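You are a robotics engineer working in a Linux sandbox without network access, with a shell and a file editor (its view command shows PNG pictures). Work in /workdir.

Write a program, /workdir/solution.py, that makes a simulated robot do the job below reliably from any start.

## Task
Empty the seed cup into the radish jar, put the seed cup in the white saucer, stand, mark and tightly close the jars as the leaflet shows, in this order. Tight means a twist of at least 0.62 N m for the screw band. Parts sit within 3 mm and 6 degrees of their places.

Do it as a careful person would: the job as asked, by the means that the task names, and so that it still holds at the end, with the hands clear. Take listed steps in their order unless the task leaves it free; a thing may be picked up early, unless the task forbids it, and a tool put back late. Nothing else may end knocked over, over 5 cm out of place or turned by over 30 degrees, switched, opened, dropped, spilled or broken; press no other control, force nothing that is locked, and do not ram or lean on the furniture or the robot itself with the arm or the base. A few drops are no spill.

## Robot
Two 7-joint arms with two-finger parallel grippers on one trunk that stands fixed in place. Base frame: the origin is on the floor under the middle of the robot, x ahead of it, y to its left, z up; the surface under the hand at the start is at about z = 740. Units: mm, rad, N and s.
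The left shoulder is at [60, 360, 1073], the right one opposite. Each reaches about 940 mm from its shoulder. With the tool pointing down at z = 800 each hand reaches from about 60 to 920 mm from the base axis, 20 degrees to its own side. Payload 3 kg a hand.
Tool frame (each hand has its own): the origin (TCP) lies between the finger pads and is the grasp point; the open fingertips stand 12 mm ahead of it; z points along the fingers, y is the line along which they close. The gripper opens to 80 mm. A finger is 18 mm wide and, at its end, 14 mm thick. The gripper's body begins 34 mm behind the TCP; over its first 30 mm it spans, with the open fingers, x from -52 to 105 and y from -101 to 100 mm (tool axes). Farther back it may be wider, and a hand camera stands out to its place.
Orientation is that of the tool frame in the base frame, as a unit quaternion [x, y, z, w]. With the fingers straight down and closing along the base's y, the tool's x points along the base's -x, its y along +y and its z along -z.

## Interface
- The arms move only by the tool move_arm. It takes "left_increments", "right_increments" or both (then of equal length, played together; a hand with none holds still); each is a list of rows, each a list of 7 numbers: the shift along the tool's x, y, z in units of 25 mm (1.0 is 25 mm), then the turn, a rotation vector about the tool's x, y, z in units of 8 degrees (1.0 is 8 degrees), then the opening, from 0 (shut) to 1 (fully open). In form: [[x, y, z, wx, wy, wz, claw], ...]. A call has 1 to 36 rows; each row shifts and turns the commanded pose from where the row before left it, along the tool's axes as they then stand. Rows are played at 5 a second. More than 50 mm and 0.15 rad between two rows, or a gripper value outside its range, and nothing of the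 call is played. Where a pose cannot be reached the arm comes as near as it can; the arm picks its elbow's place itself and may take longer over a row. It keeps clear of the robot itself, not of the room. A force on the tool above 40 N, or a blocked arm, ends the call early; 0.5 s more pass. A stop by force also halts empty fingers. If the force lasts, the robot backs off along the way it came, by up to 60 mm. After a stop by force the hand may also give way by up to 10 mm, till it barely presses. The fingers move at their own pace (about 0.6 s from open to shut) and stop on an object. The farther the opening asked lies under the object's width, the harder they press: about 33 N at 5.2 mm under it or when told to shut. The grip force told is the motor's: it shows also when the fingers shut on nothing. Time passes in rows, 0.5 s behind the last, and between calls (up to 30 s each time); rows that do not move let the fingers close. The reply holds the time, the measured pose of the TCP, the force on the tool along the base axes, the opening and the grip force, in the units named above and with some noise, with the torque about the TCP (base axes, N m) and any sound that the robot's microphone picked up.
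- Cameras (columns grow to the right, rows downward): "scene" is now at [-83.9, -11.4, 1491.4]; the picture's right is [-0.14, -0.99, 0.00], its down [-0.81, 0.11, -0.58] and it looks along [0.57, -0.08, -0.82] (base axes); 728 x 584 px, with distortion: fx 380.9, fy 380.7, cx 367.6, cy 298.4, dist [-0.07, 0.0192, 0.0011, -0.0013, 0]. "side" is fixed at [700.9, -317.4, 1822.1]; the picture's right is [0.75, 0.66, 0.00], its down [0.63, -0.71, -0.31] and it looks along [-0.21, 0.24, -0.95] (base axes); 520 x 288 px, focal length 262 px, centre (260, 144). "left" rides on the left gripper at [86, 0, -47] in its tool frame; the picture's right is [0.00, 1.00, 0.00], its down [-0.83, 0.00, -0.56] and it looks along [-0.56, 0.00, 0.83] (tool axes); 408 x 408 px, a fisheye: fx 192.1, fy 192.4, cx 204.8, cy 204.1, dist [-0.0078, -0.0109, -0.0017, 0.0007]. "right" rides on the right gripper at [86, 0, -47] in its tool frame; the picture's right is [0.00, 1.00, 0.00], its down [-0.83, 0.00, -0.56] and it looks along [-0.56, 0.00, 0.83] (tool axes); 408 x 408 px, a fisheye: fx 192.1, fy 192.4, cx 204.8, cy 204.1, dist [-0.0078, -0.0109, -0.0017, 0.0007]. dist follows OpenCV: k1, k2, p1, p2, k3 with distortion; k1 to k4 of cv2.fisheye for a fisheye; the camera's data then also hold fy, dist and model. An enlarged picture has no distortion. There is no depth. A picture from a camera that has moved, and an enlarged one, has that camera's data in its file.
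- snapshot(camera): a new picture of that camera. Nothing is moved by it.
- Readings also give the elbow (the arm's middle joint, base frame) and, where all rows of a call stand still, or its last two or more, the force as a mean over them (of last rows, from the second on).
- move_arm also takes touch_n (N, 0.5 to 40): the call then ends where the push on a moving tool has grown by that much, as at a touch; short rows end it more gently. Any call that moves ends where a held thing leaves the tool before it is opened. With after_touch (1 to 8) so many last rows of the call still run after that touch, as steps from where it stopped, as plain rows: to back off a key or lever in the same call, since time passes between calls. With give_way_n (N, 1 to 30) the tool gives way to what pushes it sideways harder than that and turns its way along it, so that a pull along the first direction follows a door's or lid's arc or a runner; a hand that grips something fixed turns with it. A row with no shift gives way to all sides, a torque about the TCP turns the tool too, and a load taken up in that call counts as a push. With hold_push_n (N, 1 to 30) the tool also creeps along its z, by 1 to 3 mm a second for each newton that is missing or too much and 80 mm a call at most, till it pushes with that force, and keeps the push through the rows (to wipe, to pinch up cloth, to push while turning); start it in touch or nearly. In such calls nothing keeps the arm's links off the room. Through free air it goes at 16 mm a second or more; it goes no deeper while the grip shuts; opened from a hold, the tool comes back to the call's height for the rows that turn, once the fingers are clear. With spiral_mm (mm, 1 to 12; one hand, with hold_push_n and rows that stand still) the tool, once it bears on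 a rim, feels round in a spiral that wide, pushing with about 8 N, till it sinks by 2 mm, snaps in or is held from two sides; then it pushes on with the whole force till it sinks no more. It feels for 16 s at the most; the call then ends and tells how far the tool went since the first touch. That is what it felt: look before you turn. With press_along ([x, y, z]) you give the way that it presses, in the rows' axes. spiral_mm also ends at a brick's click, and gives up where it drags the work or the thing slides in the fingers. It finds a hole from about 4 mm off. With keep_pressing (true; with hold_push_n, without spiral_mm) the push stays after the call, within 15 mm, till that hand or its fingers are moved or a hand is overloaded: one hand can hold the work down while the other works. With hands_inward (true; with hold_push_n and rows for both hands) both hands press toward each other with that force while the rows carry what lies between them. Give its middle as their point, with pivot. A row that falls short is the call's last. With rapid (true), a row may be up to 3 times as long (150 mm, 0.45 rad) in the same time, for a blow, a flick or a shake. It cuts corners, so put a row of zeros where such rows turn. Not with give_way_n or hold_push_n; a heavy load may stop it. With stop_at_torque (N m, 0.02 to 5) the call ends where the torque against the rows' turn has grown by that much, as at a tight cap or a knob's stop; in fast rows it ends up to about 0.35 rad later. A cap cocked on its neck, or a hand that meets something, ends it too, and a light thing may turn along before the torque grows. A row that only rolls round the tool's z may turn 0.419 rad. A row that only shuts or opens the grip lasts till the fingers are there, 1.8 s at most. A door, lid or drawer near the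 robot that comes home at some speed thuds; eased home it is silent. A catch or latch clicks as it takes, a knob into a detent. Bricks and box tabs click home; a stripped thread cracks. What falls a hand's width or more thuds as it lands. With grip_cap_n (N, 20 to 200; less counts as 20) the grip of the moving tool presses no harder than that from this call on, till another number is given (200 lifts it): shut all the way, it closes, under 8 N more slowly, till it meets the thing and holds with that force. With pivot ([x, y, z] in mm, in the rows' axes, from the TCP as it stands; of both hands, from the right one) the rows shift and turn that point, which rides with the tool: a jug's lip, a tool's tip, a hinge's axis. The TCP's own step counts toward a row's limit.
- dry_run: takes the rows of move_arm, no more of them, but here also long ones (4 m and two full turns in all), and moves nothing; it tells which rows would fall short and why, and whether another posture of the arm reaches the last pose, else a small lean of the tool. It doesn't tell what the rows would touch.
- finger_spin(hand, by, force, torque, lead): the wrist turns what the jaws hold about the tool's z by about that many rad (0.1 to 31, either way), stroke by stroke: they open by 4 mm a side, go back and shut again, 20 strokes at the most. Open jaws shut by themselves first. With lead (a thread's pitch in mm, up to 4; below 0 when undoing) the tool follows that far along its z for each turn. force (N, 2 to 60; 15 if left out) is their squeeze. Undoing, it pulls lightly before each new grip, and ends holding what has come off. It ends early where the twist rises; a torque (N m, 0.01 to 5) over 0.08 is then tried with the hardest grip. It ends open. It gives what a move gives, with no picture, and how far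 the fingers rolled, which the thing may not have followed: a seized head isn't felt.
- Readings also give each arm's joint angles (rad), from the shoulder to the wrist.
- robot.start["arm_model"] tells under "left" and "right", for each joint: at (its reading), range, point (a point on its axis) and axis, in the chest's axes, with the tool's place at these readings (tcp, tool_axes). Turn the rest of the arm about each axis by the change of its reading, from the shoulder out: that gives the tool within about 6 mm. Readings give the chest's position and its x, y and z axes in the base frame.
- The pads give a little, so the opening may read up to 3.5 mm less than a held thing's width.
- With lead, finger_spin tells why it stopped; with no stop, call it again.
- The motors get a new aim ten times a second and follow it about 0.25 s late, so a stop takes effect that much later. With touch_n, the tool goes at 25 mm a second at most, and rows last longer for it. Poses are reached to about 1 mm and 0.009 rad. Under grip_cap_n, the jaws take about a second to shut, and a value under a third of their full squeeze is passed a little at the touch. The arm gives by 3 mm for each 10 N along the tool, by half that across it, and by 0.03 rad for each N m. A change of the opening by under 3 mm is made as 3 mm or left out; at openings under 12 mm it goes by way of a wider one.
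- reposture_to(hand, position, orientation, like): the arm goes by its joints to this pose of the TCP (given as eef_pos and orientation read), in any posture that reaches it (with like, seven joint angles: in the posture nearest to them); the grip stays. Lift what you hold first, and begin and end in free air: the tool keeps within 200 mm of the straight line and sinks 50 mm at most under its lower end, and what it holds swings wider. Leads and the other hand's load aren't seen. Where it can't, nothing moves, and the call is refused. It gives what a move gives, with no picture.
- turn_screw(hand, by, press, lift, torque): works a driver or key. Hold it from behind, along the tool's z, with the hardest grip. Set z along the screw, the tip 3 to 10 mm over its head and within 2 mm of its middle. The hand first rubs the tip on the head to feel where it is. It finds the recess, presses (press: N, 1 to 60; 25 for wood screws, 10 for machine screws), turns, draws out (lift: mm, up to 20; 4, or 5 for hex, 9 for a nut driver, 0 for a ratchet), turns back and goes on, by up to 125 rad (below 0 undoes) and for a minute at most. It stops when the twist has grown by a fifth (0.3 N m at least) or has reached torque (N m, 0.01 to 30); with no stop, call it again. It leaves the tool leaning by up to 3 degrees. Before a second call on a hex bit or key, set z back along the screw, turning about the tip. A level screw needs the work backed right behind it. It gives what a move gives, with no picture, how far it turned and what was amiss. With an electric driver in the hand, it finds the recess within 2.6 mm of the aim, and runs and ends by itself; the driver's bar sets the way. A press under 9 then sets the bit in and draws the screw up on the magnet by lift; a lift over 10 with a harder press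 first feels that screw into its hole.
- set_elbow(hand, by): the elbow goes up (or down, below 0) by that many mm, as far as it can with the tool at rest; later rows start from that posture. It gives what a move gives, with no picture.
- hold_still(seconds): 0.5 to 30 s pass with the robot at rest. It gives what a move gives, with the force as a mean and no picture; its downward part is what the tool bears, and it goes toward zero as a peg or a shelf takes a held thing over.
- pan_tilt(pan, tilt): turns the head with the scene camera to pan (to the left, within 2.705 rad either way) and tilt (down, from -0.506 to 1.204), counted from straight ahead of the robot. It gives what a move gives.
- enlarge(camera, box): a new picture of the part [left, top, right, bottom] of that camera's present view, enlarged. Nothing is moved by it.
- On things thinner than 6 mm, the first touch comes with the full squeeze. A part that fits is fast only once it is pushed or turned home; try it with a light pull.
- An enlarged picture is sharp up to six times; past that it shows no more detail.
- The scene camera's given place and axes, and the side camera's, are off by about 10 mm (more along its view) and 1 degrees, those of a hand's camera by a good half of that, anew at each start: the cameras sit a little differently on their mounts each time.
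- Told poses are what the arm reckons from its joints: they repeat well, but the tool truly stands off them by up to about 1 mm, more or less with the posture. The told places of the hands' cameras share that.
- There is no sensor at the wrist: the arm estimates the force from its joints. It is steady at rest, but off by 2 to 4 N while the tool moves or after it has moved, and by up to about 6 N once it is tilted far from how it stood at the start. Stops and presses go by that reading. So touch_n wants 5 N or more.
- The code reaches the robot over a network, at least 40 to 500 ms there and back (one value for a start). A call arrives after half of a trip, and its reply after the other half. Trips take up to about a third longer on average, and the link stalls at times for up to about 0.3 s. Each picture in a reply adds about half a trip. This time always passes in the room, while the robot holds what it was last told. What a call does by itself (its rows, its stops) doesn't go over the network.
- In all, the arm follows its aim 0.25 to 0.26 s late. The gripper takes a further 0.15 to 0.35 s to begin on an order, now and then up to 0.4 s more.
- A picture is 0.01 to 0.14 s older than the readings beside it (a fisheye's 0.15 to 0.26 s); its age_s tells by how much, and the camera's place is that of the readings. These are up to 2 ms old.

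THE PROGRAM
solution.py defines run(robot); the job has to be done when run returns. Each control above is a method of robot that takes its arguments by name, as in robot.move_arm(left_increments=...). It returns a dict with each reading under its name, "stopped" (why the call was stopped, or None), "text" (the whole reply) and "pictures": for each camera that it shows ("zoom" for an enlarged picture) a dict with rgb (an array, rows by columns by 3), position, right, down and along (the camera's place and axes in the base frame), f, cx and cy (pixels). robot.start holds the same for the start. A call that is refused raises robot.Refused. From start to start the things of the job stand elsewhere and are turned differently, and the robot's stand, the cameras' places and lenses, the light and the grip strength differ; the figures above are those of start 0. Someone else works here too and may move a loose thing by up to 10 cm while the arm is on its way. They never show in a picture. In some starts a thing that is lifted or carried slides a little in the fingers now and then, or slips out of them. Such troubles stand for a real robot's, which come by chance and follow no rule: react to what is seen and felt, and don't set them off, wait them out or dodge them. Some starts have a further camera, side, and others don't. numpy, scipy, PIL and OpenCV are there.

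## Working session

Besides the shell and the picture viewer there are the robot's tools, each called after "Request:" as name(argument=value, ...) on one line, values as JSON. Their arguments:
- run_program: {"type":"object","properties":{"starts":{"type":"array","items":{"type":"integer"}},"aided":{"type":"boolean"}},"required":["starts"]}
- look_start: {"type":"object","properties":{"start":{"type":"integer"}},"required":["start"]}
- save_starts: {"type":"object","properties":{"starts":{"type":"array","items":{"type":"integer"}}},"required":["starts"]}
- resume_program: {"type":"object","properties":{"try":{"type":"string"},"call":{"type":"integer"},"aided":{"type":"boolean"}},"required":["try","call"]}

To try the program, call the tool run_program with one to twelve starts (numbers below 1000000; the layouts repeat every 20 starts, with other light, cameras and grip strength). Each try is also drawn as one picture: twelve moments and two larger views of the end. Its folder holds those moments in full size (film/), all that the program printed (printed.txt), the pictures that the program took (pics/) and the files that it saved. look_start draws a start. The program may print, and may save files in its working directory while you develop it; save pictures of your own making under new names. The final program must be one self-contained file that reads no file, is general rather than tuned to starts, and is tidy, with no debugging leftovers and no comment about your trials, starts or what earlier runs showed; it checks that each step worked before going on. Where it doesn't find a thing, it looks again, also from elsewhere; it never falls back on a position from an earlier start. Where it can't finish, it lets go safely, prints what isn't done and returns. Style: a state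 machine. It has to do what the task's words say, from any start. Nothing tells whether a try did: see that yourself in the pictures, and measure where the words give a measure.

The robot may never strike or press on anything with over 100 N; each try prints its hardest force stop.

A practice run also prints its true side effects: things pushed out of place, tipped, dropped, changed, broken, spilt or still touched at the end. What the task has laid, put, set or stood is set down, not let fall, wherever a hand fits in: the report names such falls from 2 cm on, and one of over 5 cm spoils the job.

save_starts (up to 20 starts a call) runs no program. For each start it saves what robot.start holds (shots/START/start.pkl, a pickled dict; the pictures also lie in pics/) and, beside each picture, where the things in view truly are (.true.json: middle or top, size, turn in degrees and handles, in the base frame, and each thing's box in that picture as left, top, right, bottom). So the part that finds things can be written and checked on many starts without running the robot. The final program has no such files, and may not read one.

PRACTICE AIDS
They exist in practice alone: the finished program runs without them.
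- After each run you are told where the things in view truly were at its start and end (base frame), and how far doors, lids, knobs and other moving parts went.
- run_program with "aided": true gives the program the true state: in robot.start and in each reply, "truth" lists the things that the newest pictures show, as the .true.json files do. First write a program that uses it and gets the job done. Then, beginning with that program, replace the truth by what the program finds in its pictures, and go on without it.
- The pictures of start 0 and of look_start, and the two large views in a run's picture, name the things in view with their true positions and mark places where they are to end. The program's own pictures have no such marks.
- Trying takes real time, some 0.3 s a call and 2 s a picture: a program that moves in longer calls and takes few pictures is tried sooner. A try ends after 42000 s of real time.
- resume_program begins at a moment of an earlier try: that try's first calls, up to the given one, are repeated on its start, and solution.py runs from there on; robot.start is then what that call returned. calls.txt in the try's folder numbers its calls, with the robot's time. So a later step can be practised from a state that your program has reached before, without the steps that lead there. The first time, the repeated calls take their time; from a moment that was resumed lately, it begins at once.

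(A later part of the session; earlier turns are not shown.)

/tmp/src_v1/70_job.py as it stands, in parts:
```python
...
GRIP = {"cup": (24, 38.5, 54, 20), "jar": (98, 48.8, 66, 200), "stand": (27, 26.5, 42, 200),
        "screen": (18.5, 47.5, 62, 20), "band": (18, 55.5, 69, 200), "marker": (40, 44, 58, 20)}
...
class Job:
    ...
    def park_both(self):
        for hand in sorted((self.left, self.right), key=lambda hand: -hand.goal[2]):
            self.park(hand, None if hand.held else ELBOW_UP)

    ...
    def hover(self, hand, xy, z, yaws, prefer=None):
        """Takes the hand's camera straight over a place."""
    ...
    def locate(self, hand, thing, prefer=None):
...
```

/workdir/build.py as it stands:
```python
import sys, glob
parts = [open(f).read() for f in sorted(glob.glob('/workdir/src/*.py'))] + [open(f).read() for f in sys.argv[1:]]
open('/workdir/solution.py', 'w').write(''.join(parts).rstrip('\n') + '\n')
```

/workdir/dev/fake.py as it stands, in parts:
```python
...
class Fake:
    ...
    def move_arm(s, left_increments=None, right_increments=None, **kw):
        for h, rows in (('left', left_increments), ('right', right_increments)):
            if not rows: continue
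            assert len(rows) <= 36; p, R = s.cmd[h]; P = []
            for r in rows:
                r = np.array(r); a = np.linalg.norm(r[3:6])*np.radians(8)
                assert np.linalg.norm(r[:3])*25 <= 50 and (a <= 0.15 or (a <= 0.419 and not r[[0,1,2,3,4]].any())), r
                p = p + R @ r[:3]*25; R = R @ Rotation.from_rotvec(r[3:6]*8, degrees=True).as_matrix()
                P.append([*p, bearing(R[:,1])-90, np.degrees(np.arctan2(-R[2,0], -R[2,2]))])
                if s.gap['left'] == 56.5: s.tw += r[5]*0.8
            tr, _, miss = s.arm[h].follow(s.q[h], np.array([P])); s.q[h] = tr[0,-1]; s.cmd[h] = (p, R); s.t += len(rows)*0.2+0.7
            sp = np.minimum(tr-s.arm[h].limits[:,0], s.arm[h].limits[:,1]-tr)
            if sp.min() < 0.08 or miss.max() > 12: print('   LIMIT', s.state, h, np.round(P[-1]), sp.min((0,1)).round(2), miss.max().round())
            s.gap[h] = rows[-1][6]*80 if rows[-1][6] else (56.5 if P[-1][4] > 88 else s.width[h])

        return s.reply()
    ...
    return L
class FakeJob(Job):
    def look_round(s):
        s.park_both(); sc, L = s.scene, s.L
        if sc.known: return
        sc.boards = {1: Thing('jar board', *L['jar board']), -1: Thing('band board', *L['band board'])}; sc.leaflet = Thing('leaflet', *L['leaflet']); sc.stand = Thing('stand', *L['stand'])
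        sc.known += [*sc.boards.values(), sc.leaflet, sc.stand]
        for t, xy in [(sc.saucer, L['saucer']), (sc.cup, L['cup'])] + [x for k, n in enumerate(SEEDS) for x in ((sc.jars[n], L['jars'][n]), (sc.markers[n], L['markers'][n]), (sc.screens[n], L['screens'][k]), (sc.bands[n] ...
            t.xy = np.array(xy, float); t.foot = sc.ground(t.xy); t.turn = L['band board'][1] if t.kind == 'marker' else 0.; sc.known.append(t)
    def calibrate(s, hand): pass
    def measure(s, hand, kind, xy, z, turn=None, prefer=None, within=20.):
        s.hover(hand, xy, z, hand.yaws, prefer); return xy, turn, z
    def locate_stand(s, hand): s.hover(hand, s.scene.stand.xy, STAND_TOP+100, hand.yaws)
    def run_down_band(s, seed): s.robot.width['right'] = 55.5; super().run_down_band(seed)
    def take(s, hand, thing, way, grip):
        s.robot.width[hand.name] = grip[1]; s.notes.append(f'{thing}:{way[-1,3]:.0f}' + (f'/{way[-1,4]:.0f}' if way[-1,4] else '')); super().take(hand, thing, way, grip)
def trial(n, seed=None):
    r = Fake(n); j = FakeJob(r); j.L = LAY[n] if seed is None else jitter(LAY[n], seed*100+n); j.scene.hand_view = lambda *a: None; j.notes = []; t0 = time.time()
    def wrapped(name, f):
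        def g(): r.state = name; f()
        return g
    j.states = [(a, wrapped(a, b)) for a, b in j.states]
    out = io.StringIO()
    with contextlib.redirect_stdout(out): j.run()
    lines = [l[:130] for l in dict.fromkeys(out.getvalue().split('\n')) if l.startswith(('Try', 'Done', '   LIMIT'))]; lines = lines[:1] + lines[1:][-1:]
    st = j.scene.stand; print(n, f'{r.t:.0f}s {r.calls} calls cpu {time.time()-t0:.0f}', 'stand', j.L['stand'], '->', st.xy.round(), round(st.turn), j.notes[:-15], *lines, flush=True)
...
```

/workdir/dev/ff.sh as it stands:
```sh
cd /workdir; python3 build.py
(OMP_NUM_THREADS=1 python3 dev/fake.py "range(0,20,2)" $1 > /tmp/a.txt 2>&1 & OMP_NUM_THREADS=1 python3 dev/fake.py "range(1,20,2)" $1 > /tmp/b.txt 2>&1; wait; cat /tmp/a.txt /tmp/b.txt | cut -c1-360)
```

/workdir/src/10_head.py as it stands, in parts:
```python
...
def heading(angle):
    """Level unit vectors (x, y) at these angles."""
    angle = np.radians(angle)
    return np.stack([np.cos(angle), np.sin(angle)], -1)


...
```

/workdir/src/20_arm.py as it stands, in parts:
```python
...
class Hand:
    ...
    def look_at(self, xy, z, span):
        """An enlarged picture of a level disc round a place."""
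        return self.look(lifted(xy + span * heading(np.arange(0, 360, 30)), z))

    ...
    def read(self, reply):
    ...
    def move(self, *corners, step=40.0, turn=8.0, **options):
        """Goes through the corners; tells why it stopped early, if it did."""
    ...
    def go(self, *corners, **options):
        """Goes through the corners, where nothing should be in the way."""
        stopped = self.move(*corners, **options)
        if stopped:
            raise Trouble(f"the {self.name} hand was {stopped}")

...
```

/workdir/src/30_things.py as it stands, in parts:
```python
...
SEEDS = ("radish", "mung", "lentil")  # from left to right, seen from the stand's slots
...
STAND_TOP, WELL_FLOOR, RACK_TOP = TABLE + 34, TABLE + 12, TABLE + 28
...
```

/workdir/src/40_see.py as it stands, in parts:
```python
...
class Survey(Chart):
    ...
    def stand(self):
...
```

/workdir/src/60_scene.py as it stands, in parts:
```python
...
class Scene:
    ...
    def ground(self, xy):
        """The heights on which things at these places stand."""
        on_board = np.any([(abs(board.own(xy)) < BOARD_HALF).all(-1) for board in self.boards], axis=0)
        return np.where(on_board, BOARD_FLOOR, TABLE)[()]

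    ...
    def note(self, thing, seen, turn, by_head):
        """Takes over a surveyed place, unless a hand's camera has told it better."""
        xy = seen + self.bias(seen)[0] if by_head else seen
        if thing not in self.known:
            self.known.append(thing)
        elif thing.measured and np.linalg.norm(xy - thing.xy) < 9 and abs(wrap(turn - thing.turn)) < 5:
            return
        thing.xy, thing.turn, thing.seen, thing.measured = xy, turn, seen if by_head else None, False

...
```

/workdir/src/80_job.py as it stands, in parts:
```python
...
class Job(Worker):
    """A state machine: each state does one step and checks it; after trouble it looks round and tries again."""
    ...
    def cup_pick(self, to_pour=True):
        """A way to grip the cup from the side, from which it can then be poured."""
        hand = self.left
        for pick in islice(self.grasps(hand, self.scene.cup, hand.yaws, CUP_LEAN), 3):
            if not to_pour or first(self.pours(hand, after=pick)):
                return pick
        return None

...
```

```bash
        top = view.at + (lifted(xy, z) - view.at) / scale
        return score, top[:2], turn, top[2]

    def measure(self, hand, kind, xy, z, turn=None, prefer=None, within=20.0):
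        """Place, turn and height of an outline that should be near a place, as seen from straight above."""
        for _ in range(3):
            self.hover(hand, xy, z, prefer)
            score, xy, turn, height = self.sight(hand, kind, xy, z, turn, within)
            if score < CLEAR_SCORE:
                break
            if np.linalg.norm(xy - (hand.at + hand.axes @ hand.lens_at)[:2]) < 7:
                return xy, turn, height
            within, prefer = 8.0, hand.goal[3]
        raise Trouble(f"no {kind} is seen where it was")

    def locate(self, hand, thing, prefer=None):
        """Measures a thing's place, and gives how much higher than thought it stands."""
        turn = thing.turn if thing.kind == "marker" else None
        within = 15 + 2 * self.scene.doubt(thing)
        xy, turn, height = self.measure(hand, thing.kind, thing.xy, thing.top, turn, prefer, within)
        thing.turn = turn or 0.0
        if not self.scene.correct(thing, xy):
            raise Trouble(f"the {thing} has moved")
        return height - thing.top

    def confirm(self, hand, thing):
        """Makes sure that a round thing is still where it was measured, now that the hand is close."""
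        score, xy, _, _ = self.sight(hand, thing.kind, thing.xy, thing.top)
        if score > CLEAR_SCORE and np.linalg.norm(xy - thing.xy) < 4:
            return
        close, before = hand.goal, thing.xy
        self.locate(hand, thing, close[3])
        if np.linalg.norm(thing.xy - before) > 2.5:
            raise Trouble(f"the {thing} has moved")
        self.approach(hand, routes(hand.goal, close, close, height=hand.goal[2])[0])

    def calibrate(self, hand):
        """Finds how the hand's camera sits on its mount, from views of one round thing."""
        things = [self.scene.saucer] if hand is self.left else list(self.scene.bands.values())
        thing = min(things, key=lambda thing: np.linalg.norm(thing.xy - hand.home[:2]))
        hand.mount, sights, z = np.zeros(6), [], thing.top
        outline, xy, within = TOP_VIEW[thing.kind], thing.xy, 25 + 2 * self.scene.doubt(thing)
        radius = np.abs(outline[0]).max()
        for yaw, rise in ((-30, 100), (-30, 0), (150, 0), (150, 100)):
            yaw *= -hand.side
            goal = pose(xy + hand.lens_at[0] * heading(yaw), CARRY + 5 + rise, yaw)
            self.travel(hand, self.plan(hand, "a view", self.options, goal)[1:])
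            hand.rest(2)
            view = hand.look_at(xy, z, radius + within + 4)
            score, found, _, scale = Closeup(view, xy, radius + within + 4).fit(z, outline, None, within)
            if score < CLEAR_SCORE:
                raise Trouble(f"the {thing} is not seen where it was")
            sights.append((view, view.project(lifted(found + scale * radius * heading(np.arange(0, 360, 90)), z))))
            if len(sights) == 1:
                xy, within = found, 30.0

        def errors(guess):
            misses = []
            for view, pixels in sights:
                points = view.corrected(guess[:6]).meet(pixels, z)
                middle = points.mean(0)
                misses += [*(middle - guess[6:]) / 0.3, (np.linalg.norm(points - middle, axis=1).mean() - radius) / 0.1]
            return np.array([*misses, *guess[:3] / 5, *guess[3:6] / 0.6])

        solution = least_squares(errors, [0, 0, 0, 0, 0, 0, *xy])
        if np.abs(solution.fun[:-6]).max() > 5:
            raise Trouble(f"the views of the {thing} disagree")
        hand.mount = solution.x[:6]
        if not self.scene.correct(thing, solution.x[6:]):
            raise Trouble(f"the {thing} has moved")

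    # ------------------------------------------------------------ taking

    @staticmethod
    def check_gap(hand, width, what):
        if abs(hand.gap - width) > 3:
            raise Trouble(f"the {hand.name} fingers are {hand.gap:.0f} mm apart, not on the {what}")

    @staticmethod
    def postures(hand):
        """Yaws and leans for a grip from above."""
        return [grid.ravel() for grid in np.meshgrid(hand.yaws, [0.0, 20.0, -20.0])]

    def grasps(self, hand, thing, yaws, lean=0.0, xy=None, hang=None, **options):
        """Ways that bring the open fingers round a thing."""
        usual, _, opening, _ = GRIP[thing.kind]
        goals = pose(thing.xy if xy is None else xy, thing.foot + (hang or usual), yaws, lean)
        return self.options(hand, at_height(goals, thing.top + 22), goals, opening=opening,
                            without=[thing, *self.scene.pile(thing.xy)], **options)

    def take(self, hand, thing, way, foot=None):
        """Follows a way down to a thing, grips it and lifts it a little."""
        _, width, hand.opening, limit = GRIP[thing.kind]
        self.approach(hand, way)
        if thing.kind in RADIUS:
            self.confirm(hand, thing)
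        if hand.move(way[-1], step=5, touch_n=8):
            raise Trouble(f"something is in the way of the fingers at the {thing}")
        hand.jaws(0, grip_cap_n=limit)
        hand.rest(2)
        self.check_gap(hand, width, thing)
        hand.held, hand.origin, hand.width, hand.hang = thing, way[-1], width, way[-1, 2] - (foot or thing.foot)
        hand.go(at_height(way[-1], way[-1, 2] + 15), step=5)
        self.check_gap(hand, width, thing)

    def fetch(self, hand, thing, yaws, lean=0.0):
        """Measures a thing's place and takes it, unless the hand has it already."""
        if hand.held is thing:
            return
        if hand.strayed():
            self.park(hand, ELBOW_UP)
        for measured in (False, True):
            way = self.plan(hand, f"the {thing}", self.grasps, thing, yaws + thing.turn, lean, cost=np.abs(lean) / 4)
            if not measured:
                self.locate(hand, thing, way[-1, 3])
        self.take(hand, thing, way)

    # ------------------------------------------------------------ putting

    def seats(self, hand, xy, foot, depth, yaws, lean=0.0, hang=None, without=(), **options):
        """Ways that put the load's foot down at a place, into a seat of this depth."""
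        goals = pose(xy, foot + (hang or hand.hang), yaws, lean)
        return self.options(hand, at_height(goals, goals[..., 2] + depth + 5), goals,
                            without=[*without, *self.scene.pile(xy)], **options)

    def lower(self, hand, way, slack, pitch=None):
        """Lowers the load to a way's end. Where it lands on the seat's edge, it is lifted and tried beside."""
        above, seat = way[-2:]
        landings = []
        while True:
            self.check_gap(hand, hand.width, hand.held)
            hand.move(at_height(hand.goal, seat[2] - 7), step=1.2, touch_n=5.5)
            self.check_gap(hand, hand.width, hand.held)
            landings.append(hand.at - seat[:3])
            if landings[-1][2] < -5.5:
                raise Trouble(f"nothing bears the {hand.held}")
            if landings[-1][2] < slack:
                return
            if not pitch or len(landings) == PROBES:
                raise Trouble(f"the {hand.held} stops {landings[-1][2]:.0f} mm over its seat")
            hand.go(at_height(hand.goal, above[2]), step=5)
            hand.trim(above + [*next_probe(landings, seat[3], pitch), 0, 0, 0])

    def carry(self, hand, xy, foot, depth, yaws, slack=8.0, pitch=None, onto=None, **options):
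        """Brings the load to rest at a place."""
        way = self.plan(hand, f"the {hand.held}'s place", self.seats, xy, foot, depth, yaws, hand.origin[4], **options)
        self.approach(hand, way)
        if onto:
            self.confirm(hand, onto)
        self.lower(hand, way, slack, pitch)

    @staticmethod
    def let_go(hand, xy, foot):
        """Opens the fingers and draws them up from the load, which now rests at this place."""
        hand.jaws(hand.width + SPARE)
        hand.unload().rests_at(xy, foot)
        hand.go(at_height(hand.goal, hand.goal[2] + 30), step=15)

    def put_back(self, hand):
        """Returns the load to where it was taken."""
        thing, origin = hand.held, hand.origin
        yaws = hand.yaws if thing.kind in RADIUS else origin[3]
        self.carry(hand, origin[:2], origin[2] - hand.hang, 22, yaws, slack=10.0, pitch=1.5, margin=2.0,
                   cost=abs(yaws - origin[3]) / 30)
        self.let_go(hand, thing.xy, thing.foot)
EOF
cat > src/80_job.py <<'EOF'


# ---------------------------------------------------------------- the job

CUP_LEAN, MARKER_LEAN = -50.0, 34.0
# The cup's tilt, the height of its lip over the jar's rim, and how far the lip stays short of the jar's axis.
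POUR = ((0, 46, 12), (22, 34, 11), (45, 22, 10), (62, 14, 10), (80, 8, 9), (105, 7, 7), (130, 6, 5))
SAUCER_FLOOR = 4.0
WELL_DEPTH = STAND_TOP - WELL_FLOOR
JAR_TOP = WELL_FLOOR + HEIGHT["jar"]
SCREEN_FOOT, BAND_LOOSE, BAND_HOME = JAR_TOP - 6, JAR_TOP - 5, JAR_TOP - 11
HEIGHT_DOUBT = {"cup": 4.0, "jar": 8.0, "screen": 3.0, "band": 2.0, "marker": 9.0}  # of heights told by a picture
STROKE = 250.0  # how far the wrist turns a band in one go
STATION = pose((620, 0), 1085, 105)  # where one hand holds a jar's band while the other holds its body
READY = pose((670, 400), 1100, -75)  # from where that other hand comes
TIGHT, SURELY_TIGHT, AMPLY_TIGHT = 0.62, 0.75, 0.9  # N m
TRIES = 5


def marker_yaw(holder):
    """The yaw at which the right hand faces a marker, or the stand's slots."""
    return wrap(holder.turn - 60) + 60


class Job(Worker):
    """A state machine: each state does one step and checks it; after trouble it looks round and tries again."""

    def __init__(self, robot):
        super().__init__(robot)
        self.band_offset = np.zeros(2)  # by how much the last band's seat lay beside the measured place

        def each(name, action):
            return [(name.format(seed), partial(action, seed)) for seed in SEEDS]

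        self.states = [("find the things", self.look_round),
                       ("set up the left camera", partial(self.calibrate, self.left)),
                       ("empty the seed cup into the radish jar", self.empty_cup),
                       ("put the seed cup in the saucer", self.set_cup),
                       ("set up the right camera", partial(self.calibrate, self.right)),
                       ("bring the stand within reach", self.ready_stand),
                       *each("stand the {} jar", self.stand_jar),
                       *each("put a screen on the {} jar", self.fit_screen),
                       *each("put a band on the {} jar", self.fit_band),
                       *each("mark the {} jar", self.mark_jar),
                       *each("tighten the {} jar", self.tighten),
                       *each("check the {} marker", self.mark_jar),
                       ("check the seed cup", self.set_cup),
                       ("take the hands away", self.park_both)]

    def run(self):
        state, failures = 0, 0
        while state < len(self.states) and failures < TRIES:
            name, action = self.states[state]
            try:
                if failures:
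                    self.recover()
                action()
                state, failures = state + 1, 0
            except (Trouble, self.robot.Refused) as trouble:
                print(f"Trying to {name}: {trouble}")
                failures += 1
        if failures:
            self.give_up()
            print("Not done: " + "; ".join(name for name, _ in self.states[state:]))
        else:
            print("Done.")

    def sits(self, hand, thing, prefer=None):
        """Whether a thing has been put in its place and is seen to stand there."""
        return thing.placed and abs(self.locate(hand, thing, prefer)) < HEIGHT_DOUBT[thing.kind]

    def leave(self, hand, xy, foot):
        """Lets go of the load at its last place, and checks that it sits there."""
        thing = hand.held
        thing.placed = True
        self.let_go(hand, xy, foot)
        if not self.sits(hand, thing):
            raise Trouble(f"the {thing} does not sit right")

    # ------------------------------------------------------------ making room

    def shift(self, thing, helps):
        """Moves a jar or the cup to a free place at which the test holds; tells whether there is one."""
        hand, before = self.left, (thing.xy, thing.foot)
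        if hand.held is not thing and not first(self.grasps(hand, thing, *self.postures(hand))):
            return False
        for xy in self.scene.free_places(thing):
            foot = self.scene.ground(xy)
            thing.xy, thing.foot = xy, foot
            good = helps()
            thing.xy, thing.foot = before
            if good:
                self.fetch(hand, thing, *self.postures(hand))
                self.carry(hand, xy, foot, 5, hand.yaws)
                self.let_go(hand, xy, foot)
                return True
        return False

    def clear_round(self, thing):
        """Moves the nearest jar away from a thing."""
        def distance(jar):
            return np.linalg.norm(jar.xy - thing.xy)

        for jar in sorted(self.scene.jars.values(), key=distance):
            if jar is not thing and not jar.placed and distance(jar) < 170 and self.shift(jar, lambda: distance(jar) > 190):
                return
        raise Trouble(f"there is no way to make room at the {thing}")

    # ------------------------------------------------------------ the seed cup

    def pours(self, hand, **options):
        """Ways that tip the cup over the radish jar, with its lip close over the mouth.

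        While the cup is still nearly upright the hand may swing round it, to stay within reach.
        """
        jar, goals = self.scene.jars["radish"], []
        last, swings = (grid.ravel() for grid in np.meshgrid(hand.yaws, [0, 45, -45, 90, -90]))
        for tip, over, before in POUR:
            yaws = last + swings * max(1 - tip / 45, 0)
            lip = RADIUS["cup"] * heading(-tip) + (HEIGHT["cup"] - GRIP["cup"][0]) * heading(90 - tip)
            goals.append(pose(jar.xy + (before + lip[0]) * heading(yaws), jar.top + over - lip[1], yaws, CUP_LEAN + tip))
        return self.options(hand, *goals, without=[jar, self.scene.cup], opening=GRIP["cup"][1], height=CARRY + 15,
                            cost=abs(swings) / 90, **options)

    def cup_pick(self, to_pour=True):
        """A way to grip the cup from the side, from which it can then be poured."""
        hand = self.left
        for pick in islice(self.grasps(hand, self.scene.cup, hand.yaws, CUP_LEAN), 3):
            if not to_pour or first(self.pours(hand, after=pick)):
                return pick
        return None

    def take_cup(self):
        hand, cup, jar = self.left, self.scene.cup, self.scene.jars["radish"]
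        for _ in range(5):
            if self.cup_pick():
                self.locate(hand, jar)
                self.locate(hand, cup)
                self.look_round()
            pick = self.cup_pick()
            if pick and jar.measured and cup.measured:
                return self.take(hand, cup, pick[0])
            if pick:
                continue
            if self.cup_pick(to_pour=False):
                self.shift(jar, self.cup_pick) or self.clear_round(jar)
            else:
                self.shift(cup, partial(self.cup_pick, to_pour=False)) or self.clear_round(cup)
        raise Trouble("there is no room to take the cup for pouring")

    def seed_left(self, hand):
        """The share of the upright cup's floor that is not plain red."""
        foot = hand.at[2] - hand.hang
        view = hand.look_at(hand.at[:2], foot + HEIGHT["cup"], 30)
        floor = lifted(hand.at[:2] + np.linspace(3, 13, 21)[:, None, None] * heading(np.arange(0, 360, 3)), foot + 2)
        wall = lifted(hand.at[:2] + 19 * heading(np.arange(0, 360, 3))[None], foot + HEIGHT["cup"])
        return np.mean(tones(view.sample(floor))[..., 0] < 0.55 * np.nanmedian(tones(view.sample(wall))[..., 0]))

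    def empty_cup(self):
        hand, jar = self.left, self.scene.jars["radish"]
        if hand.held is not self.scene.cup:
            self.take_cup()
        way = self.plan(hand, "pour", self.pours)
        hand.go(*way[1:4], step=20, turn=5)
        hand.rest(2)
        score, xy, _, _ = self.sight(hand, "jar", jar.xy, jar.top)
        if score < CLEAR_SCORE / 2 or np.linalg.norm(xy - jar.xy) > 5:
            raise Trouble("the radish jar is not under the cup")
        for _ in range(3):
            self.check_gap(hand, hand.width, "cup")
            hand.go(*way[4:6], turn=5)
            hand.go(*way[6:], turn=1.5)
            hand.rest(8)
            hand.go(*way[-2:2:-1], turn=7)
            hand.rest(2)
            if self.seed_left(hand) < 0.03:
                return
        raise Trouble("seed is left in the cup")

    def cup_in_saucer(self):
        hand, saucer, cup = self.left, self.scene.saucer, self.scene.cup
        if not self.sits(hand, cup):
            return False
        score, middle, _, _ = self.sight(hand, "saucer", cup.xy, saucer.top, within=15.0)
        return score > CLEAR_SCORE and np.linalg.norm(cup.xy - middle) < 2.3

    def set_cup(self):
        hand, saucer, cup = self.left, self.scene.saucer, self.scene.cup
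        if self.cup_in_saucer():
            return

        def reachable(lean):
            return first(self.seats(hand, saucer.xy, saucer.foot + SAUCER_FLOOR, 2, hand.yaws, lean, GRIP["cup"][0],
                                    without=[cup], opening=GRIP["cup"][1] + SPARE))

        def from_above():
            return first(self.grasps(hand, cup, hand.yaws))

        if not hand.held and not from_above():
            self.fetch(hand, cup, hand.yaws, CUP_LEAN)
        if hand.held and not reachable(hand.origin[4]):
            self.shift(cup, from_above)
        while not hand.held and not reachable(0.0):
            self.clear_round(saucer)
        self.fetch(hand, cup, hand.yaws)
        self.locate(hand, saucer)
        self.carry(hand, saucer.xy, saucer.foot + SAUCER_FLOOR, 2, hand.yaws, slack=5.0, onto=saucer)
        cup.placed = saucer.placed = True
        self.let_go(hand, saucer.xy, saucer.foot + SAUCER_FLOOR)
        if not self.cup_in_saucer():
            raise Trouble("the cup is not in the middle of the saucer")

    # ------------------------------------------------------------ the stand and the jars

    def locate_stand(self, hand):
        stand = self.scene.stand
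        self.hover(hand, stand.xy, STAND_TOP + 100)
        chart = Closeup(hand.look_at(stand.xy, STAND_TOP, 150), stand.xy, 170, 0.8)
        shape = joined([in_a_row(ring(WELL_RADIUS), 14), in_a_row(TOP_VIEW["slot"], -42)])
        score, xy, turn, _ = chart.fit(STAND_TOP, shape, stand.turn, 15 + 2 * self.scene.doubt(stand))
        if score < 0.8 * CLEAR_SCORE:
            raise Trouble("the stand is not seen where it was")
        stand.turn = turn
        if not self.scene.correct(stand, xy):
            raise Trouble("the stand has moved")

    def workable(self, stand):
        """Whether both hands can do their work with the stand in this place and the jars in it."""
        scene, hand = self.scene, self.right
        wells = np.array([stand.well(seed) for seed in SEEDS])
        if max(arm.stretch(pose(wells, JAR_TOP, 0)).max() for arm in (self.left.arm, hand.arm)) > 692:
            return False
        blocks = scene.blocks(scene.stand, *scene.parts) + stand.blocks()
        spins = pose(wells[:, None], JAR_TOP - 8, np.arange(0, 360, 30))
        if hand_room(spins, hand_shape(70), blocks).min() < 12:
            return False
        blocks += [(*well, 0, 0, 0, RADIUS["jar"], BAND_HOME + HEIGHT["band"]) for well in wells]
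        hang, _, opening, _ = GRIP["marker"]
        picks = np.array([pose(marker.xy, marker.foot + hang, marker.turn, MARKER_LEAN) for marker in scene.markers.values()])
        if hand_room(picks, hand_shape(opening + 16), blocks).min() < 8:
            return False
        ways = routes(hand.home, [pose(stand.slot(seed), WELL_FLOOR + hang, marker_yaw(stand), MARKER_LEAN) for seed in SEEDS])
        return any(len(list(rank_ways(hand.arm, posture, ways, 0.0, hand_shape(opening), blocks, 7.0, 0.22))) == len(ways)
                   for posture in (ELBOW_UP, ELBOW_OUT))

    def stand_places(self):
        """Free places for the stand at which it can be worked on, the nearest first."""
        scene, stand = self.scene, self.scene.stand
        spots = lattice(np.arange(520, 760, 15.0), np.arange(-90, 106, 15.0), np.arange(-90, 91, 15.0))
        cost = np.linalg.norm(spots[:, :2] - stand.xy, axis=1) + abs(wrap(spots[:, 2] - stand.turn)) + abs(spots[:, 2]) / 2
        for x, y, turn in spots[np.argsort(cost)]:
            edge = placed(box(56, 132), (x, y), turn)[0][::8]
            if scene.free(np.vstack([edge, edge / 2 + (x / 2, y / 2)]), stand).min() > 14:
                place = Thing("stand", (x, y), turn)
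                if self.workable(place):
                    yield place

    def stand_moves(self):
        """Hands, their ways to the web between two wells and on, and the places at which that leaves the stand."""
        stand = self.scene.stand
        hang, _, opening, _ = GRIP["stand"]
        for place in islice(self.stand_places(), 12):
            for hand, left in product(self.hands, (43, -43)):
                for pick in self.grasps(hand, stand, stand.turn + np.arange(-360, 361, 180), xy=stand.spot(14, left)):
                    yaw = pick[0][-1, 3] + wrap(place.turn - stand.turn)
                    for way, _ in self.seats(hand, place.spot(14, left), TABLE, 5, yaw, hang=hang, after=pick,
                                             without=[stand], opening=opening):
                        yield hand, pick[0], way, place

    def ready_stand(self):
        stand = self.scene.stand
        self.locate_stand(self.right if stand.xy[1] < -30 else self.left)
        if self.workable(stand):
            return
        self.look_round()
        for jar in sorted(self.scene.jars.values(), key=lambda jar: jar.xy[1]):
            if jar.xy[1] < 200 and not first(self.stand_places()):
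                self.shift(jar, lambda: jar.xy[1] > 250)
        move = first(self.stand_moves())
        if not move:
            raise Trouble("there is no way to bring the stand within reach")
        hand, pick, way, place = move
        self.take(hand, stand, pick)
        self.approach(hand, way)
        self.lower(hand, way, slack=5.0)
        stand.turn = place.turn
        self.let_go(hand, place.xy, TABLE)
        self.locate_stand(hand)
        if not self.workable(stand):
            raise Trouble("the stand is not within reach yet")

    def stand_jar(self, seed):
        hand, stand, jar = self.left, self.scene.stand, self.scene.jars[seed]
        if self.sits(hand, jar):
            return
        if not stand.measured:
            self.ready_stand()
        self.fetch(hand, jar, *self.postures(hand))
        xy, _, _ = self.measure(hand, "well", stand.well(seed), STAND_TOP, within=12)
        self.carry(hand, xy, WELL_FLOOR, WELL_DEPTH, hand.yaws, pitch=1.8)
        stand.placed = True
        self.leave(hand, xy, WELL_FLOOR)

    # ------------------------------------------------------------ screens, bands and markers

    def fit_screen(self, seed):
        hand, jar, screen = self.right, self.scene.jars[seed], self.scene.screens[seed]
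        if self.sits(hand, screen):
            return
        self.fetch(hand, screen, hand.yaws)
        self.locate(hand, jar)
        self.carry(hand, jar.xy, SCREEN_FOOT, JAR_TOP - SCREEN_FOOT, hand.yaws, slack=3.0, pitch=1.2)
        self.leave(hand, jar.xy, SCREEN_FOOT)

    @staticmethod
    def stroke(hand, band):
        """Turns the gripped band on under a light push and lets go; tells whether it has come down."""
        hand.roll(5, rate=1, hold_push_n=9)
        before = hand.at[2]
        hand.roll(STROKE - 5, hold_push_n=9)
        descent = before - hand.at[2]
        band.foot = max(band.foot - descent, BAND_HOME)
        hand.jaws(GRIP["band"][2])
        hand.roll(-STROKE)
        hand.sync()
        return descent > 0.8

    def fit_band(self, seed):
        """Sets a band on and turns it down its thread until the jar turns along."""
        hand, screen, band = self.right, self.scene.screens[seed], self.scene.bands[seed]
        wound = bearing(screen.xy - hand.arm.points[1, :2]) + 180
        if band.placed:
            band.foot = np.clip(band.foot + self.locate(hand, band, wound), BAND_HOME, JAR_TOP)
            hand.opening = GRIP["band"][2]
            self.approach(hand, self.plan(hand, "the band", self.grasps, band, wound))
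        else:
            self.fetch(hand, band, hand.yaws)
            self.locate(hand, screen, wound)
            self.carry(hand, screen.xy + self.band_offset, BAND_LOOSE, screen.top - BAND_LOOSE, wound, slack=3.0, pitch=1.0)
            self.band_offset = hand.at[:2] - screen.xy
            hand.unload().rests_at(hand.at[:2], BAND_LOOSE)
            band.placed = True
            self.stroke(hand, band)
        for _ in range(4):
            hand.trim(pose(band.xy, band.top - 5, wound))
            hand.jaws(0, grip_cap_n=200)
            self.check_gap(hand, GRIP["band"][1], band)
            if not self.stroke(hand, band):
                break
        band.foot = BAND_HOME
        if not self.sits(hand, band, wound):
            raise Trouble("the band is not down on the jar")

    def mark_jar(self, seed):
        hand, stand, marker = self.right, self.scene.stand, self.scene.markers[seed]
        if self.sits(hand, marker):
            return
        xy = marker.xy
        if not marker.placed:
            xy, _, _ = self.measure(hand, "slot", stand.slot(seed), STAND_TOP, stand.turn, within=8)
        self.fetch(hand, marker, np.array([0.0, 180.0]), MARKER_LEAN)
        self.carry(hand, xy, WELL_FLOOR, WELL_DEPTH, marker_yaw(stand), pitch=1.2, margin=2.0)
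        marker.turn = stand.turn
        self.leave(hand, xy, WELL_FLOOR)

    # ------------------------------------------------------------ tightening

    def twist(self):
        """Twists the band against the other hand's hold, and gives the greatest twist that both hands felt."""
        top, holder = self.right, self.left

        def felt():
            holder.read(top.reply)
            return (top.moment[2] - holder.moment[2]) / 2

        top.rest()
        slack, greatest = felt(), 0.0
        for _ in range(30):
            top.roll(2)
            greatest = max(greatest, felt() - slack)
            if greatest > AMPLY_TIGHT:
                break
        return greatest

    def hold_and_twist(self):
        """Holds the jar at the station with the left hand while the right one twists, with new grips if need be."""
        top, holder = self.right, self.left
        along = heading(STATION[3] + 180)
        hold = pose(STATION[:2] - 4 * along, STATION[2] - 88, STATION[3] - 180, 90)
        before = hold - [*(90 * along), 0, 0, 0]
        holder.opening = 80
        holder.go(READY, before, step=48, turn=8.3)
        try:
            holder.trim(hold - [*(45 * along), 0, 0, 0])
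            if holder.move(hold, step=5, touch_n=8):
                raise Trouble("something is in the way of the fingers at the jar")
            holder.jaws(0, grip_cap_n=200)
            holder.rest()
            self.check_gap(holder, 56.5, "jar")
            greatest = self.twist()
            for _ in range(4):
                if greatest > SURELY_TIGHT:
                    break
                top.jaws(GRIP["band"][2])
                top.trim(STATION)
                top.jaws(0)
                greatest = max(greatest, self.twist())
            return greatest
        finally:
            top.jaws(0)
            holder.jaws(80)
            holder.go(before, step=25)
            holder.go(READY, step=48, turn=8.3)

    def tighten(self, seed):
        """Lifts the jar by its band, twists that tight and stands the jar back."""
        hand, band = self.right, self.scene.bands[seed]
        if hand.strayed():
            self.park(hand, ELBOW_UP)
        if not self.sits(hand, band, STATION[3]):
            self.fit_band(seed)
        way = self.plan(hand, "the band", self.grasps, band, hand.yaws, hang=16, cost=abs(hand.yaws - STATION[3]) / 60)
        self.take(hand, band, way, WELL_FLOOR)
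        self.travel(hand, self.plan(hand, "the other hand", self.options, STATION, without=self.scene.pile(band.xy))[1:])
        hand.trim(STATION)
        self.check_gap(hand, hand.width, band)
        twist = self.hold_and_twist()
        self.put_back(hand)
        if twist < TIGHT:
            raise Trouble(f"the twist was only {twist:.2f} N m")
        if not self.sits(hand, band):
            raise Trouble("the jar does not stand right")
        print(f"The {seed} jar's band took {twist:.2f} N m.")

    # ------------------------------------------------------------ trouble

    def free_hands(self):
        """Forgets a load that is lost, puts back one that is held, and opens the fingers."""
        for hand in self.hands:
            hand.rest()
            if hand.held and abs(hand.gap - hand.width) > 3:
                hand.unload().measured = False
            if hand.held:
                self.put_back(hand)
            elif hand.opening == 0:
                hand.jaws(min(hand.gap + SPARE, 80))

    def recover(self):
        try:
            self.free_hands()
        except Trouble as trouble:
            print(f"Trying to free the hands: {trouble}")
        self.look_round()

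    def set_down(self, hand):
        """Lowers a load where it came from till it touches, and lets go."""
        if hand.held:
            self.travel(hand, routes(hand.goal, hand.origin, height=CARRY + hand.hang)[0, 1:3])
            hand.move(at_height(hand.origin, hand.origin[2] - 10), step=4, touch_n=7)
            self.let_go(hand, hand.held.xy, hand.held.foot)

    def give_up(self):
        for action in (self.free_hands, *(partial(self.set_down, hand) for hand in self.hands), self.park_both):
            try:
                action()
            except (Trouble, self.robot.Refused) as trouble:
                print(f"Trying to let go: {trouble}")


def run(robot):
    Job(robot).run()
EOF
python3 - <<'EOF'
p='/workdir/src/20_arm.py'; s=open(p).read()
s=s.replace('''    def strayed(self):''','''    def look_at(self, xy, z, span):
        """An enlarged picture of a level disc round a place."""
        return self.look(lifted(xy + span * heading(np.arange(0, 360, 30)), z))

    def unload(self):
        """Gives up the load."""
        thing, self.held, self.hang = self.held, None, 0.0
        return thing

    def strayed(self):''')
s=s.replace('''    def roll(self, angle''','''    def reposture(self, goal, joints):
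        """Goes to a pose by the joints, into the posture nearest to these angles."""
        orientation = Rotation.from_matrix(tool_axes(*goal[3:])).as_quat()
        self.read(self.robot.reposture_to(hand=self.name, position=goal[:3].tolist(), orientation=orientation.tolist(),
                                          like=joints.tolist()))
        self.sync()

    def roll(self, angle''')
open(p,'w').write(s)
p='/workdir/src/30_things.py'; s=open(p).read()
s=s.replace('''    def spot(self, back, left):''','''    def rests_at(self, xy, foot):
        self.xy, self.foot, self.seen, self.measured = np.array(xy), foot, None, True

    def spot(self, back, left):''')
open(p,'w').write(s)
p='/workdir/src/60_scene.py'; s=open(p).read()
a=s.index('    @staticmethod\n    def hand_view'); b=s.index('    def bias(')
s=s[:a]+s[b:]
open(p,'w').write(s)
p='/workdir/src/10_head.py'; s=open(p).read()
s=s.replace('import islice','import islice, product'); open(p,'w').write(s)
p='/workdir/src/40_see.py'; s=open(p).read()
s=s.replace('return -best.fun, best.x[:2], turn and best.x[3], best.x[2]','return -best.fun, best.x[:2], None if turn is None else best.x[3], best.x[2]'); open(p,'w').write(s)
EOF
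python3 build.py && python3 -m pyflakes solution.py 2>&1 | head; grep -n "def placed" solution.py
```

```text
python3.13: No module named pyflakes
357:def placed(outline, xy=(0, 0), turn=0.0):
```

```bash
cd /workdir && python3 - <<'EOF'
import re
p='src/80_job.py'; s=open(p).read()
s=s.replace('''        for _ in range(5):
            if self.cup_pick():
                self.locate(hand, jar)
                self.locate(hand, cup)
                self.look_round()
            pick = self.cup_pick()
            if pick and jar.measured and cup.measured:
                return self.take(hand, cup, pick[0])
            if pick:
                continue
''','''        for _ in range(4):
            if self.cup_pick():
                self.locate(hand, jar)
                self.locate(hand, cup)
                self.look_round()
                for thing in (jar, cup):
                    if not thing.measured:
                        self.locate(hand, thing)
            pick = self.cup_pick()
            if pick:
                return self.take(hand, cup, pick[0])
''')
open(p,'w').write(s)
p='src/60_scene.py'; s=open(p).read()
s=s.replace("np.linalg.norm(xy - thing.xy) < 9 and","np.linalg.norm(xy - thing.xy) < 12 and"); open(p,'w').write(s)
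import glob
for p in glob.glob('src/*.py'):
    s=open(p).read(); s=re.sub(r'(?<![.\w])placed\(', 'laid(', s); open(p,'w').write(s)

p='dev/fake.py'; s=open(p).read()
a=s.index('class FakeJob'); b=s.index('def trial')
s=s[:a]+'''class FakeJob(Job):
    def look_round(s):
        s.park_both(); sc, L = s.scene, s.L
        if sc.known: return
        for t in sc.fixtures + [sc.stand]: t.xy, t.turn = np.array(L[t.kind][0], float), L[t.kind][1]; sc.known.append(t)
        for t, xy in [(sc.saucer, L['saucer']), (sc.cup, L['cup'])] + [x for k, n in enumerate(SEEDS) for x in ((sc.jars[n], L['jars'][n]), (sc.markers[n], L['markers'][n]), (sc.screens[n], L['screens'][k]), (sc.bands[n], L['bands'][k]))]:
            t.xy = np.array(xy, float); t.foot = sc.ground(t.xy); t.turn = L['band board'][1] if t.kind == 'marker' else 0.; sc.known.append(t)
    def calibrate(s, hand): pass
    def sight(s, hand, kind, xy, z, turn=None, within=8.): return 1, xy, turn, z
    def seed_left(s, hand): return 0
    def locate_stand(s, hand): s.hover(hand, s.scene.stand.xy, STAND_TOP+100); s.scene.stand.measured = True
    def lower(s, hand, way, slack, pitch=None): hand.go(way[-1])
    def take(s, hand, thing, way, foot=None):
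        s.robot.width[hand.name] = GRIP[thing.kind][1]; s.notes.append(f'{thing}:{way[-1,3]:.0f}' + (f'/{way[-1,4]:.0f}' if way[-1,4] else '')); super().take(hand, thing, way, foot)
'''+s[b:]
s=s.replace("j.scene.hand_view = lambda *a: None; ","")
s=s.replace("if s.gap['left'] == 56.5: s.tw += r[5]*0.8","if s.gap['left'] == 56.5: s.tw += r[5]*0.15")
open(p,'w').write(s)
EOF
cat > dev/log.py <<'EOF'


# ================= dev only
import builtins, pickle
LOG = open("log.txt", "w")
def print(*a, **k):
    builtins.print(*a, file=LOG, flush=True)
    if str(a[0]).startswith(("Try", "Done", "Not done")): builtins.print(*[str(x)[:160] for x in a])
np.set_printoptions(precision=1, suppress=True, linewidth=200)
NAMES = {"jar": "jar", "cup": "seed cup", "saucer": "saucer", "screen": "screen", "band": "screw band", "marker": "marker", "stand": "stand", "well": None, "slot": None}
PEEK = True


class Spy:
    def __init__(self, robot):
        self._r, self.truth, self.t, self.n = robot, robot.start.get("truth") or [], 0, 0
        self.start, self.Refused, self.pic = robot.start, robot.Refused, None

    def __getattr__(self, name):
        def call(**kw):
            reply = getattr(self._r, name)(**kw)
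            self.n += 1
            self.t = reply.get("t", self.t)
            if reply.get("pictures"):
                self.truth, self.pic = reply.get("truth") or [], reply["pictures"].get("zoom")
            for l in reply["text"].split("\n"):
                if "sound" in l.lower() or "heard" in l.lower(): print(f"   [{self.n}] {l[:150]}")
            if reply.get("stopped") and "as was asked" not in str(reply["stopped"]): print(f"   [{self.n}] stopped: {reply['stopped'][:200]}")
            return reply
        return call

    def true(self, kind, xy):
        c = [t for t in self.truth if NAMES[kind] and t["name"].endswith(NAMES[kind])]
        if not c: return None
        t = min(c, key=lambda t: np.linalg.norm(np.array((t.get("centre") or t["top"])[:2]) - xy))
        return np.array(t.get("centre") or t["top"], float), t.get("tilt"), t.get("yaw"), t.get("foot_top_z")


class LogJob(Job):
    def say(self, *a): print(f"[{self.robot.n} {self.robot.t:.0f}s]", *a, flush=True)

    def keep(self, tag, hand, **more):
        with open("views.pkl", "ab") as f:
            pickle.dump(dict(tag=tag, n=self.robot.n, pic=self.robot.pic, at=hand.at, axes=hand.axes, mount=hand.mount, goal=hand.goal, hang=hand.hang, origin=hand.origin, truth=self.robot.truth, **more), f)

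    def peek(self, hand, what):
        if not PEEK or "truth" not in self.robot.start or hand.held.kind == "stand": return
        hand.look_at(hand.at[:2], hand.at[2] - (15 if hand.held.kind == "marker" else 0), 42)
        t = self.robot.true(hand.held.kind, hand.at[:2])
        self.keep(what, hand, kind=hand.held.kind, true=t)
        if t:
            d = t[0] - hand.at; own = heading(np.array([hand.goal[3], hand.goal[3] + 90])) @ d[:2]
            self.say("  ", what, hand.held, "yaw", round(hand.goal[3]), "own", own, "dz", round(d[2], 1), "tilt", t[1], "gap", hand.gap, "grip", hand.reply[hand.name + "_finger_force"])

    def sight(self, hand, kind, xy, z, turn=None, within=8.0):
        out = super().sight(hand, kind, xy, z, turn, within)
        t = self.robot.true(kind, out[1])
        cam = hand.at + hand.axes @ hand.lens_at
        self.say("  sight", kind, f"h {cam[2] - z:.0f} aside {np.linalg.norm(cam[:2] - xy):.0f} score {out[0]:.2f}", out[1], "moved", out[1] - xy, "dz", round(out[3] - z, 1), "err", None if t is None else out[1] - t[0][:2], "tilt", t and t[1])
        self.keep("sight", hand, kind=kind, xy=xy, z=z, turn=turn, within=within, true=t)
        return out

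    def calibrate(self, hand):
        super().calibrate(hand); self.say("  mount", hand.mount.round(2).tolist())

    def take(self, hand, thing, way, foot=None):
        super().take(hand, thing, way, foot); self.peek(hand, "took")

    def lower(self, hand, way, slack, pitch=None):
        self.peek(hand, "over"); move = hand.move
        def spy(*a, **k):
            r = move(*a, **k)
            if k.get("touch_n"): self.say("   landed", hand.at - way[-1, :3], "" if r else "no stop")
            return r
        hand.move = spy
        try: super().lower(hand, way, slack, pitch)
        finally: del hand.move

    def seed_left(self, hand):
        r = super().seed_left(hand); self.say("  seed left", r); self.keep("seed", hand); return r

    def stroke(self, hand, band):
        f = band.foot; r = Job.stroke(hand, band); self.say("  stroke", round(f, 1), round(band.foot, 1), r); return r

    def twist(self):
        top, hold, roll, seq = self.right, self.left, self.right.roll, []
        def spy(*a, **k):
            r = roll(*a, **k); seq.append((top.moment[2], -top.reply["left_moment"][2])); return r
        top.roll = spy
        try: r = super().twist()
        finally: del top.roll
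        self.say("  twist", round(r, 2), "grip", top.reply["right_finger_force"], top.reply["left_finger_force"], " ".join(f"{10 * a:.0f}/{10 * b:.0f}" for a, b in seq))
        return r

    def overlook(self, hand):
        self.say("  overlook", hand.name); return super().overlook(hand)


def run(robot):
    job = LogJob(Spy(robot))
    def logged(name, f):
        def g(): job.say(name); f()
        return g
    job.states = [(a, logged(a, b)) for a, b in job.states]
    job.run()
    job.say("end")
EOF
time bash dev/ff.sh
```

```text
0 838s 483 calls cpu 8 stand ([697.0, -4.0], 8.0) -> [685.   0.] 0 ['cup:120/-50', 'stand:8'] Done.
2 800s 466 calls cpu 7 stand ([617.0, 8.0], 1.0) -> [617.   8.] 1 ['cup:-180/-50'] Done.
4 832s 480 calls cpu 9 stand ([620.0, 46.0], 63.0) -> [620.  46.] 63 ['radish jar:-60', 'cup:-75/-50'] Done.
6 823s 480 calls cpu 8 stand ([683.0, -16.0], -3.0) -> [655.   0.] 0 ['cup:-120/-50', 'stand:-3'] Done.
8 877s 497 calls cpu 14 stand ([794.0, 59.0], 96.0) -> [685.  30.] 15 ['cup:90/-50', 'lentil jar:-60', 'stand:-84'] Done.
10 858s 497 calls cpu 11 stand ([709.0, -9.0], 26.0) -> [670. -15.] 0 ['radish jar:-90', 'cup:-135/-50', 'stand:26'] Done.
12 825s 480 calls cpu 8 stand ([614.0, 45.0], 5.0) -> [610.  60.] 0 ['cup:-30/-50', 'stand:5'] Done.
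14 873s 501 calls cpu 16 stand ([613.0, 60.0], 82.0) -> [613.  60.] 82 ['cup:-90', 'radish jar:-60', 'cup:45/-50'] Done.
16 830s 483 calls cpu 8 stand ([705.0, 46.0], -4.0) -> [685.  30.] 15 ['cup:-60/-50', 'stand:-4'] Done.
18 868s 498 calls cpu 12 stand ([728.0, 39.0], -1.0) -> [685.  30.] 15 ['cup:105/-50', 'radish jar:-60', 'stand:-1'] Done.
1 866s 499 calls cpu 13 stand ([615.0, -37.0], 104.0) -> [610. -30.] 75 ['radish jar:-60', 'cup:120/-50', 'stand:-76'] Done.
3 837s 486 calls cpu 12 stand ([572.0, 3.0], -90.0) -> [580.   0.] 45 ['cup:-120/-50', 'stand:-90'] Done.
5 833s 483 calls cpu 18 stand ([556.0, -97.0], -90.0) -> [625. -45.] 0 ['cup:-60/-50', 'stand:-90'] Done.
7 835s 483 calls cpu 9 stand ([601.0, -6.0], -39.0) -> [610.   0.] 0 ['cup:-165/-50', 'stand:-39'] Done.
9 827s 482 calls cpu 8 stand ([676.0, 48.0], 5.0) -> [670.  45.] 15 ['cup:-120/-50', 'stand:5'] Done.
11 814s 480 calls cpu 7 stand ([643.0, -5.0], -16.0) -> [640.   0.] 0 ['cup:-165/-50', 'stand:-16'] Done.
13 843s 484 calls cpu 11 stand ([776.0, 0.0], 63.0) -> [685.   0.] 0 ['cup:-180/-50', 'stand:-117'] Done.
15 796s 463 calls cpu 7 stand ([552.0, -12.0], 88.0) -> [552. -12.] 88 ['cup:75/-50'] Done.
17 841s 485 calls cpu 8 stand ([712.0, 35.0], -4.0) -> [670.  15.] 0 ['cup:-60/-50', 'stand:-4'] Done.
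19 866s 498 calls cpu 21 stand ([598.0, -81.0], -113.0) -> [625. -45.] 0 ['cup:-120', 'cup:135/-50', 'stand:-113'] Done.
real	1m54.953s
user	3m26.796s
sys	0m2.762s
```

View /workdir/runs/015_start43/film.png

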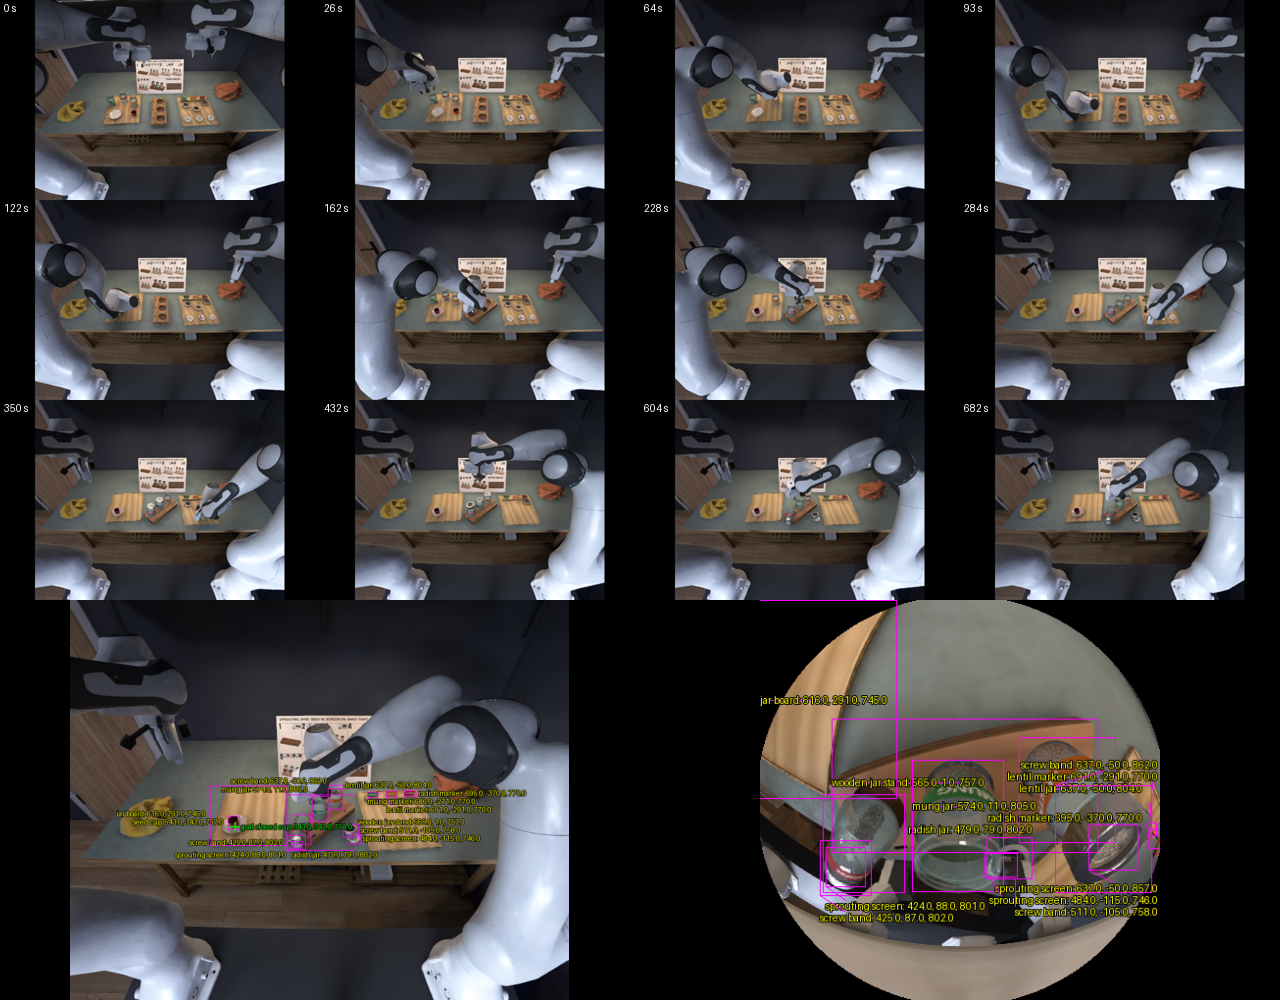

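```bash
cd /workdir && python3 build.py dev/log.py
ls runs/015_start43/film | tr '\n' ' '
```

```text
00_0s.png 01_26s.png 02_64s.png 03_93s.png 04_122s.png 05_162s.png 06_228s.png 07_284s.png 08_350s.png 09_432s.png 10_604s.png 11_682s.png 
```

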